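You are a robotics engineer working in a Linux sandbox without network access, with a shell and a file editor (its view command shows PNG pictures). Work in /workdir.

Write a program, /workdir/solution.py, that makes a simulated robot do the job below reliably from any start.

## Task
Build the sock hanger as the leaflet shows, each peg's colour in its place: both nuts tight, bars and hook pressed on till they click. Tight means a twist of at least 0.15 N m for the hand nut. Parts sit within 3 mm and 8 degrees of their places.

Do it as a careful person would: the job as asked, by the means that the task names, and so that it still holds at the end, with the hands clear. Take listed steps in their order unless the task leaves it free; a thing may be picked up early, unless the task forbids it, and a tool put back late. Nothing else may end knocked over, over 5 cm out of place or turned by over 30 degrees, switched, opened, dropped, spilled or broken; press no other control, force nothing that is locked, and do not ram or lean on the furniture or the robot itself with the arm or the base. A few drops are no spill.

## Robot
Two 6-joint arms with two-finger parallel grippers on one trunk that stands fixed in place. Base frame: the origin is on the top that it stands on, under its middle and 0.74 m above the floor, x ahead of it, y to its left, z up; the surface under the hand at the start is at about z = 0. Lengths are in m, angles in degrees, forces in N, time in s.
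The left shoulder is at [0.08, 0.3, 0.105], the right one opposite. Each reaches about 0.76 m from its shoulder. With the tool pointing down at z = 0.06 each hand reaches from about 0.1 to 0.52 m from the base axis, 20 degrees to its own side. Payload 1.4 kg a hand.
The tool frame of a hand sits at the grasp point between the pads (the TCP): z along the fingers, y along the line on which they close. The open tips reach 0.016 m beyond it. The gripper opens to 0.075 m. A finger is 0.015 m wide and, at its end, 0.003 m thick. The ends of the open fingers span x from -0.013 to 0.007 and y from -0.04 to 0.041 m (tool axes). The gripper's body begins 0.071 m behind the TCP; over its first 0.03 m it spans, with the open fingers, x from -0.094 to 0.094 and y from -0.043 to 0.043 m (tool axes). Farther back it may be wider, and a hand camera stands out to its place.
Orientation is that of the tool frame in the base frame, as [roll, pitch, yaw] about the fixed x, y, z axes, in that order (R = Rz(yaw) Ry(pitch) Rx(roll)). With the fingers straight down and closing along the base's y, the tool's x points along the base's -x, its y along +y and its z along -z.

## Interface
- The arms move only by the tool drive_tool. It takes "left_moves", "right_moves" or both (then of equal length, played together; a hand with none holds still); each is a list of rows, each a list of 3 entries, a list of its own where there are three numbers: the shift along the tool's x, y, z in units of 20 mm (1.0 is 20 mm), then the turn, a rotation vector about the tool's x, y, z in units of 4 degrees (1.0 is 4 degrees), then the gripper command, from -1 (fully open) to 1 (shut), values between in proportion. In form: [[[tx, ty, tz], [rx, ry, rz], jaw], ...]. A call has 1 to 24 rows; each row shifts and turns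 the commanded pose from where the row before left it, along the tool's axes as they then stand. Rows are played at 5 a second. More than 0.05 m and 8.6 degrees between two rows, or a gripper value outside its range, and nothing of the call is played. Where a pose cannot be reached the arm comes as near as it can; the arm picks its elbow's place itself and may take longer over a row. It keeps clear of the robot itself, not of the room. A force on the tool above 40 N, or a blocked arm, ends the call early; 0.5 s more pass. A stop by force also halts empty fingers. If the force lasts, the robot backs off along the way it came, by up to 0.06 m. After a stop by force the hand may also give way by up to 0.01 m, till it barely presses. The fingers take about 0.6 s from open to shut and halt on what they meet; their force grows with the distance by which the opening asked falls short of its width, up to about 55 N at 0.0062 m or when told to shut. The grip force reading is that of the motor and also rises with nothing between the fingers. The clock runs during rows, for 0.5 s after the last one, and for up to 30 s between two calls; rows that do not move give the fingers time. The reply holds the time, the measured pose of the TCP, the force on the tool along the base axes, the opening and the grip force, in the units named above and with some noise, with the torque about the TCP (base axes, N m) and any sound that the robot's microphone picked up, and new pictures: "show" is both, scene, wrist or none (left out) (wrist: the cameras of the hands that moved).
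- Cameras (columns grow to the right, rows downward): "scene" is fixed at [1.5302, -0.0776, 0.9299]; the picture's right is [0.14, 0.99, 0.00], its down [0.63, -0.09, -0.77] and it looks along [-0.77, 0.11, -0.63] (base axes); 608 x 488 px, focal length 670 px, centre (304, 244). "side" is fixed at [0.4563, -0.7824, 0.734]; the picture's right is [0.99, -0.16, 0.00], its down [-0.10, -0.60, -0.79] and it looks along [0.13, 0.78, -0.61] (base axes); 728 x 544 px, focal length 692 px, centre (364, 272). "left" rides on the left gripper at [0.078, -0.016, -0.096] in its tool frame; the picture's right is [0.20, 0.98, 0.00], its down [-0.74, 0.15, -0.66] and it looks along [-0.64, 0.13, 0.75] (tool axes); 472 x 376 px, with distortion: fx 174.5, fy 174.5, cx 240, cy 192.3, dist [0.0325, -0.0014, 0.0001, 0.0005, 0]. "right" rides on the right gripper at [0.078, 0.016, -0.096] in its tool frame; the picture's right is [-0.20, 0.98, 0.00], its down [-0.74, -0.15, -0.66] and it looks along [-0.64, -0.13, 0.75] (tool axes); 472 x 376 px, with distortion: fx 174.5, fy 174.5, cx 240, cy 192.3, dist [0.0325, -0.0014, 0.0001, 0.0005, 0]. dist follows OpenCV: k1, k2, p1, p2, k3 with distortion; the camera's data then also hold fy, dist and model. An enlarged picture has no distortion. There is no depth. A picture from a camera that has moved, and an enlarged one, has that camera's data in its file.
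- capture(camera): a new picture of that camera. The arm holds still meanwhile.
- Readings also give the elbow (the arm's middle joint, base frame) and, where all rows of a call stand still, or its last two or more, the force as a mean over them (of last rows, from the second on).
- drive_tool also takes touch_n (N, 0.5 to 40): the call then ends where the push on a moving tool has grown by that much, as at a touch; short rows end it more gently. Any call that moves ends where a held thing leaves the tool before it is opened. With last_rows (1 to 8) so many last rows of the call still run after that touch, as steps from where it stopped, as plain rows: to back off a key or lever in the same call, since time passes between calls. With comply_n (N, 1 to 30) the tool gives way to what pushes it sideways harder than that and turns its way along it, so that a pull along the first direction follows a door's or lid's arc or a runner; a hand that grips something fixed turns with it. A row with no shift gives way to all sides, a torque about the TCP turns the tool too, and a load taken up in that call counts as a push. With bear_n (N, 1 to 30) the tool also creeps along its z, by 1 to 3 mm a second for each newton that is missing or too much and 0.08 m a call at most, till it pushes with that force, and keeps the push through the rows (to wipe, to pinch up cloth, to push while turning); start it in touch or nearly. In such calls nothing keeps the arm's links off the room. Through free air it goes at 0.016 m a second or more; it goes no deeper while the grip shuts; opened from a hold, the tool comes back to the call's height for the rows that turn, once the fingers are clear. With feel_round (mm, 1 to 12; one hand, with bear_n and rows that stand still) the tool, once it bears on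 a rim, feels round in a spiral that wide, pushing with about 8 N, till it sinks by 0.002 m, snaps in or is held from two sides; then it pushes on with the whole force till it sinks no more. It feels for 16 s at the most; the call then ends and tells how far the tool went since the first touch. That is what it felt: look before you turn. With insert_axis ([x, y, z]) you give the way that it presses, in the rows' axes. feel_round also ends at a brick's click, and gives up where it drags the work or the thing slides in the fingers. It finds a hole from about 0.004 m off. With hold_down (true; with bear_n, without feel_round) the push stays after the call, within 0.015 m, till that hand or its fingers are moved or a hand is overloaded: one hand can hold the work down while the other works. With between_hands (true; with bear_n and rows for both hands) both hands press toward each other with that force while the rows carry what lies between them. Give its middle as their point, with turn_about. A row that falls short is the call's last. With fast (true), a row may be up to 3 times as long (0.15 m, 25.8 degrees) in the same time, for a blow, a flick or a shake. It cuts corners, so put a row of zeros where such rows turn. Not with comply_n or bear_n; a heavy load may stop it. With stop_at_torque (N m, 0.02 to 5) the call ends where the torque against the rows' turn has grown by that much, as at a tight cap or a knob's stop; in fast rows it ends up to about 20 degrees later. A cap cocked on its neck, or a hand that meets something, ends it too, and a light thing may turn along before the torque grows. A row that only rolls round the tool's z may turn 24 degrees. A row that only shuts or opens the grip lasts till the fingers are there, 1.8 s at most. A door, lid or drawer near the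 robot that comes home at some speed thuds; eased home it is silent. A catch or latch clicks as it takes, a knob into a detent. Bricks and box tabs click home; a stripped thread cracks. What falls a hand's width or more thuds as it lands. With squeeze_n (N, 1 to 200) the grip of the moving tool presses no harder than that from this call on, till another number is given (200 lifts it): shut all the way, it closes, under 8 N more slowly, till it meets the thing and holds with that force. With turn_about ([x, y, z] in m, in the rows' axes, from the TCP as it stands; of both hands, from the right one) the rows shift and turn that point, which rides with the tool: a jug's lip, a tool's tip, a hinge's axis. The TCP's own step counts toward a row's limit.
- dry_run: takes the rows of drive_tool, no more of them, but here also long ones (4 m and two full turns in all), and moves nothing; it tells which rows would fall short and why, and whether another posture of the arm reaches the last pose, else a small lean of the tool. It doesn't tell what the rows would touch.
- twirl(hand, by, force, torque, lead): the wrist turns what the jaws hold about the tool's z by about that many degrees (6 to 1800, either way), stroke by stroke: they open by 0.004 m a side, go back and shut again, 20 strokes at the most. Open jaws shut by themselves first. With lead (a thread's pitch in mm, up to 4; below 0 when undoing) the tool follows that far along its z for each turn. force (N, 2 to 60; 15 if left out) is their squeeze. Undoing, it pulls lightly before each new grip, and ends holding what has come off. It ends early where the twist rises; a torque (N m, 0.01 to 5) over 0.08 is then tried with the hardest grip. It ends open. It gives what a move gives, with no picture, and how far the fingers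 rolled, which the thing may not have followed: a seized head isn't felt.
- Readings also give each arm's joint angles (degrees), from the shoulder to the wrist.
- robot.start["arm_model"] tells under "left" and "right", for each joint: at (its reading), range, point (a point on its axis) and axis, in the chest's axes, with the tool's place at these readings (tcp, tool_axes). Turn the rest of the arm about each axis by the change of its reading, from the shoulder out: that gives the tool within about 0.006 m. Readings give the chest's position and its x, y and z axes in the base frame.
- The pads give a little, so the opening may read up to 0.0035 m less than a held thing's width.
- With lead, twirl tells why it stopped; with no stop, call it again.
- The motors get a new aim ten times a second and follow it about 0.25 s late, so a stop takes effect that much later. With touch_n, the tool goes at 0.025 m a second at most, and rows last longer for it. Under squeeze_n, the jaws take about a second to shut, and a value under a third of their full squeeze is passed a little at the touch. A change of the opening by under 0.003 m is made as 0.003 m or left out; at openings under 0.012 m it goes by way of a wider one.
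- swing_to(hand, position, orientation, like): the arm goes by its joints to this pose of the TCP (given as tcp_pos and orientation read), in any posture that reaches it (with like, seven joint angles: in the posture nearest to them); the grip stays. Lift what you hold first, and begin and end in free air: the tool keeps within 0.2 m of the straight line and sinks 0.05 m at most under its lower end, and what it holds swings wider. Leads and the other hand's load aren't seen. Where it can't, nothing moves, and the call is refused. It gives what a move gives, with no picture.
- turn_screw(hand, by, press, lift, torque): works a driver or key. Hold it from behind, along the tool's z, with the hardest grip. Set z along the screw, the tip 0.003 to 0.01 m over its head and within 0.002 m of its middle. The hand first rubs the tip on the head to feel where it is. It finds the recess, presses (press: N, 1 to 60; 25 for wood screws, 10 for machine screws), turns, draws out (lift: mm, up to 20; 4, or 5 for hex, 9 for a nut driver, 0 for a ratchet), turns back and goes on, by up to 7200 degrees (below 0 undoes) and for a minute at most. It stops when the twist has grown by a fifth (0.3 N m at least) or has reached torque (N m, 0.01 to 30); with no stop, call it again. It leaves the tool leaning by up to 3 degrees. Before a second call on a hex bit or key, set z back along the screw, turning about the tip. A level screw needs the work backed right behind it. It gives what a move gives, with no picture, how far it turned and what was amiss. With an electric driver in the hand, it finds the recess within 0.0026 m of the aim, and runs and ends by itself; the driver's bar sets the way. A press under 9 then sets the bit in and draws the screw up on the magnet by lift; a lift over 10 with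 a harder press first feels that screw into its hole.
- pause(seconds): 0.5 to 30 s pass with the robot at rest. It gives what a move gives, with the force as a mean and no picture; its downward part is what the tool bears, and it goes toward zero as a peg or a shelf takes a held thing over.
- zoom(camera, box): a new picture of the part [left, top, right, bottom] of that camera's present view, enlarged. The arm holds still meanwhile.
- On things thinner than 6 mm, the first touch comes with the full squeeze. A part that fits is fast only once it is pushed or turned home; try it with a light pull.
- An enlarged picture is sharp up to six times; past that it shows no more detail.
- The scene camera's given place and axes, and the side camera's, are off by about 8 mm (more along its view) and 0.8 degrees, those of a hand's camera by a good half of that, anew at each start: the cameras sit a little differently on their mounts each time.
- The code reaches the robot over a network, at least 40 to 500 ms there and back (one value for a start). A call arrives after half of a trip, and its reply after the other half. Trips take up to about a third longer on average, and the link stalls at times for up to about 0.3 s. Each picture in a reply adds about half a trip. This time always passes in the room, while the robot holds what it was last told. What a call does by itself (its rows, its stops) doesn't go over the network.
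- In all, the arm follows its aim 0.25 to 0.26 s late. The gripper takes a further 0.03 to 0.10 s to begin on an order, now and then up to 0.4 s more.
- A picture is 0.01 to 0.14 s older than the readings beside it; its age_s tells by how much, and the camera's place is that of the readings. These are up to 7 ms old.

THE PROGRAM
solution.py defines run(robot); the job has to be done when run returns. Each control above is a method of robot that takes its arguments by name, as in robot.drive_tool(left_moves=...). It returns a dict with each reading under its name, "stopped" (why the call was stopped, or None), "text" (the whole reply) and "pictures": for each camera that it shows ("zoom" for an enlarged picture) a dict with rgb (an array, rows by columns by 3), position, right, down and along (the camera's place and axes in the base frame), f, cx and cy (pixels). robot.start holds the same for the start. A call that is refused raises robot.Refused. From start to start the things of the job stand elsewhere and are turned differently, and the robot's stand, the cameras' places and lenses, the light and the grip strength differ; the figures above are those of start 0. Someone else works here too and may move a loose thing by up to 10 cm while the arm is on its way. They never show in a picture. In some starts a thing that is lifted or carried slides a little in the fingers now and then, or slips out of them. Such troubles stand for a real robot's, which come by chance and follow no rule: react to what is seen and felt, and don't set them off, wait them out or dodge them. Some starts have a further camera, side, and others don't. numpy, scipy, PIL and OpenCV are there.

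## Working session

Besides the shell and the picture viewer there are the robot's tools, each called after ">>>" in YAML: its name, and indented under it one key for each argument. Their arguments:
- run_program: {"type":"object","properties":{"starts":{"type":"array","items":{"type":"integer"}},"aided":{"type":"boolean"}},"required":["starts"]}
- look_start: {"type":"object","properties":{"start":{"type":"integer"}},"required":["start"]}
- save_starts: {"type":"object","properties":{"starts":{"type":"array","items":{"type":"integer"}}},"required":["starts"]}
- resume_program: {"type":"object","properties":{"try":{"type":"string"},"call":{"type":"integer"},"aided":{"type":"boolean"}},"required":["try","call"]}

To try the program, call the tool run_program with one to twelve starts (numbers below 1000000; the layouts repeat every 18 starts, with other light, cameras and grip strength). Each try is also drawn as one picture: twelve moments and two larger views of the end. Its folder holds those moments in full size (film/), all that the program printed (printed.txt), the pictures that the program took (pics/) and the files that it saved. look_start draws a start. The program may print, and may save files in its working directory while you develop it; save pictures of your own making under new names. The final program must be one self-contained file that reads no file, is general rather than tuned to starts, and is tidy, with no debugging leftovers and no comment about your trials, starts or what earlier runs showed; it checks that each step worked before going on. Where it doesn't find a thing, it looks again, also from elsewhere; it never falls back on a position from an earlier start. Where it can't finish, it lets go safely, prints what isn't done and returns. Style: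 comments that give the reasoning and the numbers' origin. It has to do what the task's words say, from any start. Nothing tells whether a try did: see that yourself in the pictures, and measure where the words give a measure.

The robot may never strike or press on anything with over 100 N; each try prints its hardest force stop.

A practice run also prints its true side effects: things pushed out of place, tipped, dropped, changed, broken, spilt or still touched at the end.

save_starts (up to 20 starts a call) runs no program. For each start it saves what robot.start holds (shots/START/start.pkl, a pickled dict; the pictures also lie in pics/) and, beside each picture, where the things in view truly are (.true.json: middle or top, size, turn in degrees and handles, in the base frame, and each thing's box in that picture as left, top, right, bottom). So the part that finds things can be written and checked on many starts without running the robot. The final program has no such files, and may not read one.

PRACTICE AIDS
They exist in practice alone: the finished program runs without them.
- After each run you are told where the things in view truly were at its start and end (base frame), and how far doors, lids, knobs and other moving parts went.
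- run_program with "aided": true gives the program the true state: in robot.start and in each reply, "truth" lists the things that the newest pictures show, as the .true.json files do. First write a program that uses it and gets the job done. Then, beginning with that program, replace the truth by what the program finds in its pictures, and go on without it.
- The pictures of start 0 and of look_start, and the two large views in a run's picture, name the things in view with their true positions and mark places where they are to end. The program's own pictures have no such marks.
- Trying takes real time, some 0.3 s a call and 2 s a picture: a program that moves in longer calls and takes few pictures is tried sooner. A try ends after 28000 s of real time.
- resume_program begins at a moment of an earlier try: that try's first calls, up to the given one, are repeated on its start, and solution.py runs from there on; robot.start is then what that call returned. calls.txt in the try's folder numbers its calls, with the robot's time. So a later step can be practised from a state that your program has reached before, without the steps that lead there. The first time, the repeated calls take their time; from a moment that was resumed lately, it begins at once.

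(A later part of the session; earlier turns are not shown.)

View /workdir/view/m34.png

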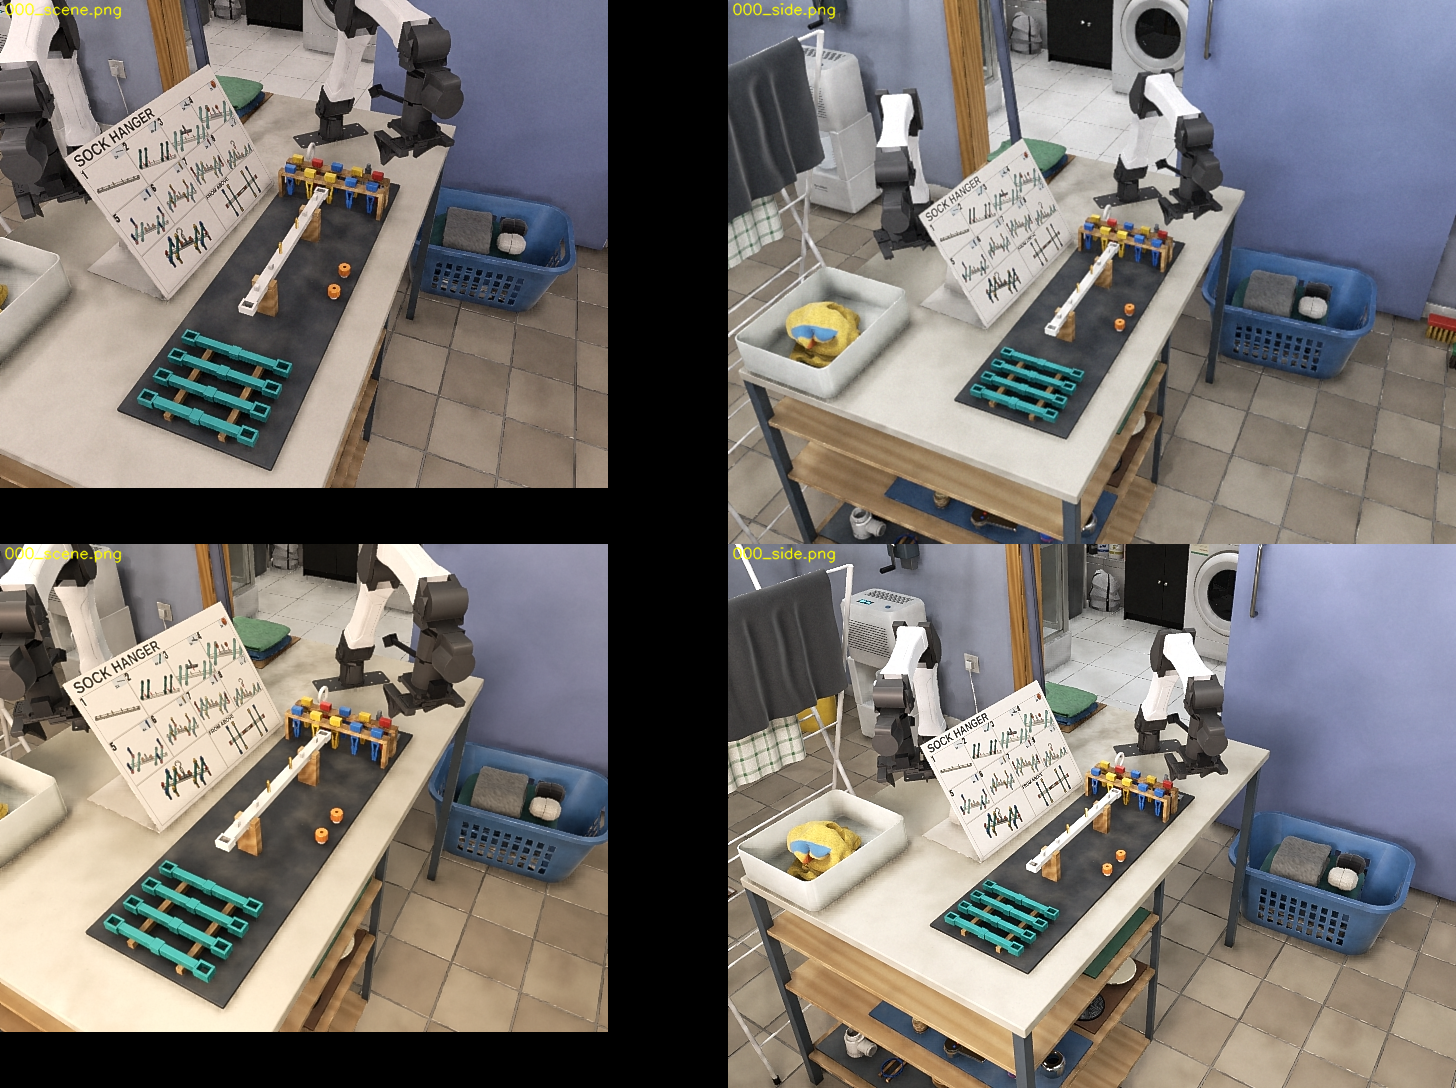

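```bash
cd /workdir && wc -l src/* dev/*.py
```

```text
    90 src/10_math.py
   133 src/20_shape.py
   290 src/30_vision.py
    91 src/40_kinematics.py
   131 src/50_things.py
   277 src/60_arm.py
   163 src/70_cell.py
   293 src/80_handling.py
   209 src/85_job.py
    30 dev/an17.py
    11 dev/an5.py
    79 dev/ba.py
    12 dev/ba0.py
    14 dev/ba2.py
    36 dev/e10.py
    36 dev/e11.py
    10 dev/e12.py
    21 dev/e13.py
    14 dev/e14.py
    19 dev/e15.py
    24 dev/e16.py
    16 dev/e17.py
    15 dev/e18.py
     9 dev/e19.py
    23 dev/e2.py
    34 dev/e20.py
    42 dev/e21.py
     2 dev/e22.py
     2 dev/e23.py
    42 dev/e3.py
     8 dev/e4.py
    35 dev/e5.py
    16 dev/e6.py
    21 dev/e7.py
    50 dev/e8.py
    18 dev/e9.py
    24 dev/env.py
    47 dev/explib.py
    38 dev/feas.py
    24 dev/fing0.py
    49 dev/fing1.py
    34 dev/gba.py
   124 dev/hooks.py
    12 dev/jlog.py
    43 dev/kin0.py
    30 dev/leaf.py
    25 dev/leaf2.py
    36 dev/lg.py
    65 dev/mock.py
    68 dev/model.py
    15 dev/montage.py
    16 dev/off.py
    31 dev/sim.py
    24 dev/t1.py
    30 dev/t2.py
    11 dev/tri.py
    51 dev/xlib.py
  3113 total
```

```bash
cd /workdir && cat src/00* src/10* src/20* src/30* 2>/dev/null
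```

```text
import math

import cv2
import numpy as np
from scipy.linalg import block_diag
from scipy.spatial.transform import Rotation

MM = 0.001
DEG = math.pi / 180
UP = np.array([0.0, 0.0, 1.0])


# ---------------------------------------------------------------- poses

def pose(rot=None, pos=None):
    out = np.eye(4)
    if rot is not None:
        out[:3, :3] = rot
    if pos is not None:
        out[:3, 3] = pos
    return out


def shift(x=0.0, y=0.0, z=0.0):
    return pose(pos=(x, y, z))


def inv(T):
    return pose(T[:3, :3].T, -T[:3, :3].T @ T[:3, 3])


def apply(T, points):
    return np.asarray(points, float) @ T[:3, :3].T + T[:3, 3]


def rot_exp(vector):
    return cv2.Rodrigues(np.asarray(vector, float))[0]


def rot_log(rot):
    return Rotation.from_matrix(rot).as_rotvec()


def rot_x(angle):
    return rot_exp((angle, 0, 0))


def rot_y(angle):
    return rot_exp((0, angle, 0))


def rot_z(angle):
    return rot_exp((0, 0, angle))


def step_pose(T, step):
    """T shifted by step[:3] and turned by step[3:], both along its own axes."""
    return T @ pose(rot_exp(step[3:]), step[:3])


def pose_step(A, B):
    """The step that step_pose needs to get from A to B."""
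    D = inv(A) @ B
    return np.r_[D[:3, 3], rot_log(D[:3, :3])]


def blend(A, B, part):
    return step_pose(A, part * pose_step(A, B))


def yaw_of(T):
    return math.atan2(T[1, 0], T[0, 0])


def lean_of(T):
    return math.acos(min(1.0, T[2, 2]))


def wrap(angle, period=2 * math.pi):
    return (angle + period / 2) % period - period / 2


def unit(vectors):
    return vectors / np.maximum(np.linalg.norm(vectors, axis=-1, keepdims=True), 1e-12)


def spread(shift_mm, turn_deg):
    """Covariance of a pose from standard deviations (one number, or one per axis)."""
    return np.diag(np.r_[np.broadcast_to(shift_mm, 3) * MM, np.broadcast_to(turn_deg, 3) * DEG] ** 2)


# ---------------------------------------------------------------- shapes

# Surface colours as the cameras show them in even light (RGB).
PAINT = {'mat': (68, 68, 76), 'table': (195, 192, 184), 'white': (215, 215, 218),
         'teal': (45, 145, 145), 'wood': (165, 122, 72), 'orange': (210, 112, 40),
         'brass': (170, 135, 40), 'grey': (120, 125, 138), 'blue': (40, 95, 190),
         'yellow': (195, 168, 40), 'red': (180, 42, 46), 'black': (26, 26, 27),
         'steel': (105, 105, 108), 'hole': (35, 25, 20), 'paper': (205, 203, 200),
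         'clear': (0, 0, 0)}  # clear things are in the arms' way, but hide nothing
PAINTS = list(PAINT)


class Solid:
    """A convex piece between two like polygons, with its edges rounded by `r`.
    `lines` says which edges are looked for in pictures: all, the outline or none."""

    def __init__(self, low, high, paint, r=0.0, lines='all'):
        low, high = np.asarray(low, float), np.asarray(high, float)
        n, nxt = len(low), np.roll(np.arange(len(low)), -1)
        self.corners = np.r_[low, high]
        middle = self.corners.mean(0)
        normals = unit(np.r_[np.cross(high[nxt] - low, high - low[nxt]),
                             [np.cross(ring - middle, ring[nxt] - middle).sum(0) for ring in (low, high)]])
        centres = np.r_[(low + low[nxt] + high + high[nxt]) / 4, [low.mean(0), high.mean(0)]]
        normals *= np.sign(np.sum(normals * (centres - middle), 1))[:, None]
        self.planes = np.c_[normals, (self.corners @ normals.T).max(0) + r]
        sides = normals[:n]
        self.a, self.b = np.r_[low, high, low[nxt]], np.r_[low[nxt], high[nxt], high[nxt]]
        self.n1 = np.r_[sides, sides, sides]
        self.n2 = np.r_[np.tile(normals[n], (n, 1)), np.tile(normals[n + 1], (n, 1)), sides[nxt]]
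        self.ball = np.r_[middle, np.linalg.norm(self.corners - middle, axis=1).max() + r]
        self.paint, self.r, self.lines = PAINTS.index(paint), r, lines


def oblong(x, y, z):
    return [(x[0], y[0], z), (x[1], y[0], z), (x[1], y[1], z), (x[0], y[1], z)]


def about(middle, width):
    return middle - width / 2, middle + width / 2


def box(x, y, z, paint, r=0.0, lines='all'):
    """A box over the given ranges (mm)."""
    x, y, z = (np.array([min(span) + r, max(span) - r]) * MM for span in (x, y, z))
    return Solid(oblong(x, y, z[0]), oblong(x, y, z[1]), paint, r * MM, lines)


def taper(x0, y0, z0, x1, y1, z1, paint, lines='all'):
    """A piece that runs from one oblong to another (mm)."""
    return Solid(np.array(oblong(x0, y0, z0)) * MM, np.array(oblong(x1, y1, z1)) * MM, paint, 0.0, lines)


def rod(a, b, radius, paint, end_radius=None, sides=20, lines='all'):
    """A round piece from point a to point b (mm)."""
    a, b = np.array(a, float), np.array(b, float)
    axis = unit(b - a)
    e1 = unit(np.cross(axis, (0.0, 1.0, 0.0) if abs(axis[1]) < 0.9 else (1.0, 0.0, 0.0)))
    angles = np.arange(sides) * 2 * math.pi / sides
    ring = np.outer(np.cos(angles), e1) + np.outer(np.sin(angles), np.cross(axis, e1))
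    ring *= 2 / (1 + math.cos(math.pi / sides))
    return Solid((a + radius * ring) * MM, (b + (end_radius or radius) * ring) * MM, paint, 0.0, lines)


class Shape:
    """Solids gathered into arrays, for casting rays, measuring gaps and drawing edges."""

    def __init__(self, solids):
        self.solids = solids
        most = max(len(s.planes) for s in solids)
        self.planes = np.array([s.planes[np.arange(most) % len(s.planes)] for s in solids])
        self.balls = np.array([s.ball for s in solids])
        self.paints = np.array([s.paint for s in solids])
        self.a, self.b, self.n1, self.n2 = (np.concatenate([getattr(s, key) for s in solids])
                                            for key in ('a', 'b', 'n1', 'n2'))
        self.owner = np.concatenate([np.full(len(s.a), i) for i, s in enumerate(solids)])
        self.r = np.array([s.r for s in solids])[self.owner]
        lines = np.array([s.lines for s in solids])[self.owner]
        self.drawn = lines != 'none'
        self.sharp = (lines == 'all') & (np.sum(self.n1 * self.n2, 1) < math.cos(35 * DEG))
        self.corners = np.concatenate([s.corners for s in solids])
        self.low, self.high = self.corners.min(0) - self.r.max(), self.corners.max(0) + self.r.max()
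        self.middle, self.radius = (self.low + self.high) / 2, np.linalg.norm(self.high - self.low) / 2

    def cast(self, origin, rays, skip=None):
        """Distance to, and paint of, the first solid on each unit ray (inf and -1 for none)."""
        to_ball = self.balls[:, :3] - origin
        along = rays @ to_ball.T
        near = (np.sum(to_ball ** 2, 1) - along ** 2 < self.balls[:, 3] ** 2) & (along > -self.balls[:, 3])
        near &= self.paints != PAINTS.index('clear')
        if skip is not None:
            near[np.arange(len(rays)), skip] = False
        ray, solid = np.nonzero(near)
        room = (self.planes[:, :, 3] - self.planes[:, :, :3] @ origin)[solid]
        rate = np.einsum('kpi,ki->kp', self.planes[solid, :, :3], rays[ray])
        at = room / np.where(np.abs(rate) < 1e-9, 1e-9, rate)
        enter = np.where(rate <= -1e-9, at, -np.inf).max(1)
        hit = (enter < np.where(rate > -1e-9, at, np.inf).min(1)) & (enter > 0)
        order = np.argsort(-enter[hit])
        distance, paint = np.full(len(rays), np.inf), np.full(len(rays), -1)
        distance[ray[hit][order]] = enter[hit][order]
        paint[ray[hit][order]] = self.paints[solid[hit][order]]
        return distance, paint

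    def gap(self, points, reach=0.05):
        """Distance of each point from the shape, somewhat short near corners; `reach` at most."""
        flat = points.reshape(-1, 3)
        out = np.full(len(flat), reach)
        close = np.nonzero(np.all((flat > self.low - reach) & (flat < self.high + reach), 1))[0]
        flat = flat[close].T
        for solid in self.solids if len(close) else ():
            out[close] = np.minimum(out[close], (solid.planes[:, :3] @ flat - solid.planes[:, 3:]).max(0))
        return out.reshape(points.shape[:-1])

    def skin(self, spacing):
        """Points on the surface, about `spacing` apart, the corners among them."""
        points = []
        for solid in self.solids:
            low, high = np.split(solid.corners, 2)
            count = int(np.linalg.norm(high - low, axis=1).max() / spacing) + 2
            rings = [low + t * (high - low) for t in np.linspace(0, 1, count)]
            for cap in (low, high):
                count = int(np.linalg.norm(cap - cap.mean(0), axis=1).max() / spacing) + 2
                rings += [cap.mean(0) + t * (cap - cap.mean(0)) for t in np.linspace(0, 1, count)[:-1]]
            for ring in rings:
                for a, b in zip(ring, np.roll(ring, 1, 0)):
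                    points.append(np.linspace(a, b, int(np.linalg.norm(b - a) / spacing) + 1, endpoint=False))
        points = np.concatenate(points)
        points = points[np.argsort(-np.linalg.norm(points - self.middle, axis=1))]
        points = points[self.gap(points) > -self.r.max() - 0.5 * MM]
        return points[np.unique(np.floor(points / (0.8 * spacing)), axis=0, return_index=True)[1]]


# ---------------------------------------------------------------- fitting shapes to pictures

class Frame:
    """A pose that is known only so well (cov), perhaps riding on another frame."""

    def __init__(self, T, cov=None, parent=None, shape=None, name=''):
        self.T, self.cov, self.parent, self.shape, self.name = T, cov, parent, shape, name

    def world(self):
        return self.T if self.parent is None else self.parent.world() @ self.T

    def chain(self):
        return [self] + (self.parent.chain() if self.parent else [])


def colour_features(rgb):
    """Log brightness and two chroma values; shading changes only the first."""
    rgb = np.asarray(rgb, np.float32) + 14  # the offset keeps the grain of dark areas small
    total = rgb.sum(-1)
    return np.stack([0.5 * np.log(total), 2.2 * (rgb[..., 0] - rgb[..., 2]) / total,
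                     1.3 * (2 * rgb[..., 1] - rgb[..., 0] - rgb[..., 2]) / total], -1)


PAINT_FEATURES = colour_features(list(PAINT.values()))


def camera_pose(picture):
    axes = np.array([picture['right'], picture['down'], picture['along']], float).T
    return pose(Rotation.from_matrix(axes).as_matrix(), picture['position'])


class View:
    """A picture without distortion, and the frame of the camera that took it."""

    def __init__(self, picture, eye):
        self.rgb, self.eye = np.asarray(picture['rgb']), eye
        self.f, self.centre = picture['f'], np.array([picture['cx'], picture['cy']]) - 0.5
        self.size = np.array(self.rgb.shape[1::-1])
        self.blurred = {}

    def features(self, blur):
        if blur not in self.blurred:
            self.blurred[blur] = colour_features(cv2.GaussianBlur(self.rgb.astype(np.float32), (0, 0), blur))
        return self.blurred[blur]

    def pixels(self, points):
        local = apply(inv(self.eye.world()), points)
        return self.centre + self.f * local[..., :2] / np.maximum(local[..., 2:], 1e-3)

    def rays(self, pixels):
        flat = (np.asarray(pixels, float) - self.centre) / self.f
        return unit(np.concatenate([flat, np.ones_like(flat[..., :1])], -1)) @ self.eye.world()[:3, :3].T

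    def shows(self, body):
        """Whether the ball round a body reaches into the picture."""
        x, y, z = apply(inv(self.eye.world()) @ body.world(), body.shape.middle)
        low, high = -self.centre / self.f, (self.size - self.centre) / self.f
        inside = np.r_[(x, y) - low * z, high * z - (x, y)] / np.hypot(1, np.r_[low, high])
        return min(inside.min(), z) > -body.shape.radius

    def on_level(self, pixels, height):
        rays, origin = self.rays(pixels), self.eye.world()[:3, 3]
        return origin + rays * (height - origin[2]) / rays[..., 2:]


def first_hits(bodies, origin, rays, own=None, skip=None):
    distance, paint = np.full(len(rays), np.inf), np.full(len(rays), -1)
    for body in bodies:
        T = body.world()
        start = (origin - T[:3, 3]) @ T[:3, :3]
        to_middle = T[:3, :3] @ (body.shape.middle - start)
        beside = to_middle @ to_middle - np.maximum(rays @ to_middle, 0) ** 2
        near = np.nonzero(beside < body.shape.radius ** 2)[0]
        if len(near):
            d, p = body.shape.cast(start, rays[near] @ T[:3, :3], skip[near] if body is own else None)
            paint[near], distance[near] = np.where(d < distance[near], p, paint[near]), np.minimum(d, distance[near])
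    return distance, paint


class Outline:
    """Points along those edges of a body that a view should show, with the colour step
    that is to be expected across each."""

    def __init__(self, view, body, scene, spacing):
        self.view, self.body = view, body
        shape, to_body = body.shape, inv(body.world()) @ view.eye.world()
        eye, to_cam = to_body[:3, 3], inv(to_body)
        sight = (shape.a + shape.b) / 2 - eye
        front1, front2 = np.sum(shape.n1 * sight, 1) < 0, np.sum(shape.n2 * sight, 1) < 0
        edges = np.nonzero(shape.drawn & ((front1 != front2) | (front1 & shape.sharp)))[0]
        a, b = apply(to_cam, shape.a[edges]), apply(to_cam, shape.b[edges])

        # Cut the edges to the field of view, then space the points evenly in the picture.
        low, high = (4 - view.centre) / view.f, (view.size - 5 - view.centre) / view.f
        walls = np.array([[1, 0, -low[0]], [-1, 0, high[0]], [0, 1, -low[1]], [0, -1, high[1]], [0, 0, 1]]).T
        room_a, room_b = (p @ walls - [0, 0, 0, 0, 0.015] for p in (a, b))
        cut = room_a / np.where(room_a == room_b, 1e-12, room_a - room_b)
        t0, t1 = np.where(room_a < 0, cut, 0).max(1), np.where(room_b < 0, cut, 1).min(1)
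        keep = (t0 < t1) & ~((room_a < 0) & (room_b < 0)).any(1)
        edges, a, b, t0, t1 = edges[keep], a[keep], b[keep], t0[keep], t1[keep]
        a, b = a + t0[:, None] * (b - a), a + t1[:, None] * (b - a)
        length = view.f * np.linalg.norm(a[:, :2] / a[:, 2:] - b[:, :2] / b[:, 2:], axis=1)
        count = np.floor(length / spacing + (edges * 0.618) % 1).astype(int)
        which = np.repeat(np.arange(len(edges)), count)
        s = (np.arange(len(which)) - np.repeat(np.cumsum(count) - count, count) + 0.5) / count[which]
        s = s * a[which, 2] / (s * a[which, 2] + (1 - s) * b[which, 2])
        edge, t = edges[which], t0[which] + s * (t1 - t0)[which]

        # A rounded edge shows where the line of sight grazes it; a crease shows at its crest.
        run = shape.b[edge] - shape.a[edge]
        core = shape.a[edge] + t[:, None] * run
        crest = unit(shape.n1[edge] + shape.n2[edge])
        out = unit(np.cross(run, core - eye))
        out *= np.where(np.sum(out * crest, 1) < 0, -1, 1)[:, None]
        rim = (front1 != front2)[edge]
        bulge = np.where(rim[:, None], out, crest)
        local = core + shape.r[edge, None] * bulge
        sight = (local - eye) @ body.world()[:3, :3].T
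        distance = np.linalg.norm(sight, axis=1)
        behind, paint = first_hits(scene, view.eye.world()[:3, 3], unit(sight), body, shape.owner[edge])
        own = shape.paints[shape.owner[edge]]
        slack = 0.8 * MM + 1.5 * shape.r[edge]
        seen = (behind > distance - slack) & ~((behind < distance + slack) & (paint == own))

        # Shading can reverse a small step in brightness, but hardly a large one, nor one in hue.
        step = np.where((rim & (paint >= 0))[:, None], PAINT_FEATURES[paint] - PAINT_FEATURES[own], 0)
        step[:, 1:] = np.where((rim & (paint < 0))[:, None], -PAINT_FEATURES[own, 1:], step[:, 1:])
        hued = np.linalg.norm(step[:, 1:], axis=1) > 0.3
        step[:, 0] *= np.where(hued, 0.2, np.abs(step[:, 0]) > 0.3)
        step[~hued, 1:] = 0
        self.step = unit(step)[seen]
        self.plain = (rim & (paint != own))[seen]
        self.local, self.edge, self.t, self.bulge = local[seen], edge[seen], t[seen], bulge[seen]
        normal = (out @ to_cam[:3, :3].T)[seen]
        self.normal = unit(normal[:, :2])
        self.start = view.pixels(apply(body.world(), self.local))

    def offsets(self):
        """How far each point lies outside the place where it was drawn (pixels)."""
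        return np.sum((self.view.pixels(apply(self.body.world(), self.local)) - self.start) * self.normal, 1)

    def gradient(self):
        """The change of the offsets as the points move along the base axes."""
        eye = self.view.eye.world()
        cam = apply(inv(eye) @ self.body.world(), self.local)
        rate = np.c_[self.normal, -np.sum(self.normal * cam[:, :2], 1) / cam[:, 2]] * self.view.f / cam[:, 2:]
        return rate @ eye[:3, :3].T

    def jacobian(self, free):
        points, rate = apply(self.body.world(), self.local), self.gradient()
        out = np.zeros((len(points), 6 * len(free)))
        for i, frame in enumerate(free):
            sign = (frame in self.body.chain()) - (frame in self.view.eye.chain())
            if sign:
                T = frame.world()
                out[:, 6 * i:6 * i + 6] = sign * np.c_[rate @ T[:3, :3], np.cross(points - T[:3, 3], rate) @ T[:3, :3]]
        return out

    def profile(self, steps, pitch, blur):
        """How much the picture looks like each point's edge, at `steps` places to either side."""
        along = np.arange(-steps - 1, steps + 2) * pitch
        total = 0
        for aside in (-1.5, 0.0, 1.5):
            at = (self.start + aside * pitch * self.normal[:, ::-1] * (1, -1))[:, None] + along[:, None] * self.normal[:, None]
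            total = total + cv2.remap(self.view.features(blur), at.astype(np.float32), None, cv2.INTER_LINEAR,
                                      borderMode=cv2.BORDER_REPLICATE)
        slope = (total[:, 2:] - total[:, :-2]) * (blur + 0.7) / (6 * pitch)
        size = np.linalg.norm(slope, axis=2)
        agree = np.einsum('nsk,nk->ns', slope, self.step)
        known = self.step.any(1)[:, None]
        return np.where(known, np.clip(agree, 0, None) * 0.6 + 0.4 * size * (agree > 0), 0.6 * size)


def edge_score(strength):
    return strength / (strength + 0.04)  # a slope of 0.04 is a faint edge, some four times the grain


def edge_peaks(strength, pitch, most=4):
    """Places (pixels) and strengths of the best few edges in each profile."""
    mid, before, after = strength[:, 1:-1], strength[:, :-2], strength[:, 2:]
    peak = np.where((mid > before) & (mid >= after) & (mid > 0.012), mid, 0)
    best = np.argsort(-peak, 1)[:, :most]
    mid, before, after, peak = (np.take_along_axis(v, best, 1) for v in (mid, before, after, peak))
    fine = 0.5 * (before - after) / np.minimum(before - 2 * mid + after, -1e-9)
    return (best + 1 - strength.shape[1] // 2 + np.clip(fine, -0.5, 0.5)) * pitch, peak


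class Fit:
    """Moves the free frames, within their uncertainty, till the bodies' edges lie on edges
    in the views. `scene` is all that can hide them or lie behind them."""

    NOISE = 1.2  # pixels; more than an edge's scatter, since neighbouring points err alike

    def __init__(self, views, bodies, scene, free):
        self.views, self.bodies, self.scene, self.free = views, bodies, scene, free
        self.priors = [frame.T.copy() for frame in free]
        self.prior_cov = np.zeros((6 * len(free),) * 2)
        for i, frame in enumerate(free):
            self.prior_cov[6 * i:6 * i + 6, 6 * i:6 * i + 6] = frame.cov
        self.prior_info = np.linalg.inv(self.prior_cov)
        self.cov, self.outlines, self.matched = self.prior_cov, [], {}
        self.random = np.random.default_rng(0)

    def draw(self, spacing):
        drawn = []
        for view in self.views:
            scene = [body for body in self.scene if view.shows(body)]
            drawn += [Outline(view, body, scene, spacing) for body in self.bodies if body in scene]
        self.outlines = [o for o in drawn if len(o.local)]
        return bool(self.outlines)

    def strayed(self):
        return np.concatenate([pose_step(prior, frame.T) for prior, frame in zip(self.priors, self.free)])

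    def move(self, step):
        for i, frame in enumerate(self.free):
            frame.T = step_pose(frame.T, step[6 * i:6 * i + 6])

    def jacobian(self):
        return np.concatenate([o.jacobian(self.free) for o in self.outlines])

    def search(self, scale):
        """Tries many poses at random and closes in on the best; this gets past wrong edges
        that would trap the refinement. Returns how widely it looked (pixels)."""
        if not self.draw(9):
            return 0.0
        J, cov = self.jacobian(), self.prior_cov * scale ** 2
        width = float(np.clip(3 * np.percentile(np.sqrt(np.sum(J @ cov * J, 1)), 80), 4, 90))
        pitch = max(1.0, width / 24)
        steps = int(width / pitch) + 2
        strength = np.concatenate([o.profile(steps, pitch, round(max(1.0, 0.7 * pitch), 1)) for o in self.outlines])
        some = self.random.permutation(len(J))[:500]
        J, score = (J[some] / pitch).astype(np.float32), edge_score(strength[some]).astype(np.float32)
        score -= score.mean(1, keepdims=True)
        score[:, [0, -1]] = 0
        mean, strayed, rows = np.zeros(len(cov)), self.strayed(), np.arange(len(J)) * score.shape[1]
        for soften in (3.0, 2.2, 1.6, 1.2, 0.9, 0.6, 0.4):
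            soft = cv2.GaussianBlur(score, (2 * int(3 * soften) + 3, 1), soften).ravel()
            trials = mean + self.random.standard_normal((1200, len(cov))) @ np.linalg.cholesky(cov).T
            at = np.clip(trials.astype(np.float32) @ J.T + steps + 0.5, 0, 2 * steps).astype(np.int32)
            far = np.sum((trials + strayed) @ self.prior_info * (trials + strayed), 1)
            best = trials[np.argsort(0.1 * far - soft[at + rows].sum(1))[:40]]
            mean, cov = best[:15].mean(0), 1.2 * np.cov(best.T) + 0.08 * cov
        self.move(mean)
        return width

    def refine(self, widths):
        """Least squares on the nearest likely edges, with an ever narrower idea of near."""
        if not self.draw(6):
            return
        steps = int(2.5 * widths[0]) + 2
        place, strength = edge_peaks(np.concatenate([o.profile(steps, 1.0, 0.9) for o in self.outlines]), 1.0)
        merit = edge_score(strength) * np.sqrt(strength / np.maximum(strength[:, :1], 1e-9))
        rows = np.arange(len(place))
        for width in widths:
            J = self.jacobian()
            miss = place - np.concatenate([o.offsets() for o in self.outlines])[:, None]
            likely = merit * np.exp(-0.5 * (miss / width) ** 2)
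            pick = likely.argmax(1)
            miss, weight = miss[rows, pick], likely[rows, pick] / self.NOISE ** 2
            self.cov = np.linalg.inv(J.T * weight @ J + self.prior_info)
            self.move(self.cov @ (J.T @ (weight * miss) - self.prior_info @ self.strayed()))
        self.miss, self.weight = miss, weight
        found = np.split((np.abs(miss) < 1.5) & (strength[rows, pick] > 0.02),
                         np.cumsum([len(o.local) for o in self.outlines])[:-1])
        self.matched = {(o.view, o.body): hit[o.plain] for o, hit in zip(self.outlines, found)}

    def solve(self, search=True):
        scale = 1.0
        while search and self.search(scale) > 14 and scale > 0.05:
            scale *= 0.35
        self.refine((4, 3, 2.5, 2))
        self.refine((2, 1.5, 1.2, 1, 1))
        return self

    def support(self, body=None, view=None):
        """Which share of the expected outline was found, and how many points that is of."""
        hits = [hit for (v, b), hit in self.matched.items() if body in (None, b) and view in (None, v)]
        hits = np.concatenate(hits) if hits else np.zeros(0)
        return (float(hits.mean()) if len(hits) else 0.0), len(hits)

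    def cov_of(self, frame):
        i = 6 * self.free.index(frame)
        return self.cov[i:i + 6, i:i + 6]

    def undo(self):
        for frame, prior in zip(self.free, self.priors):
            frame.T = prior.copy()
```

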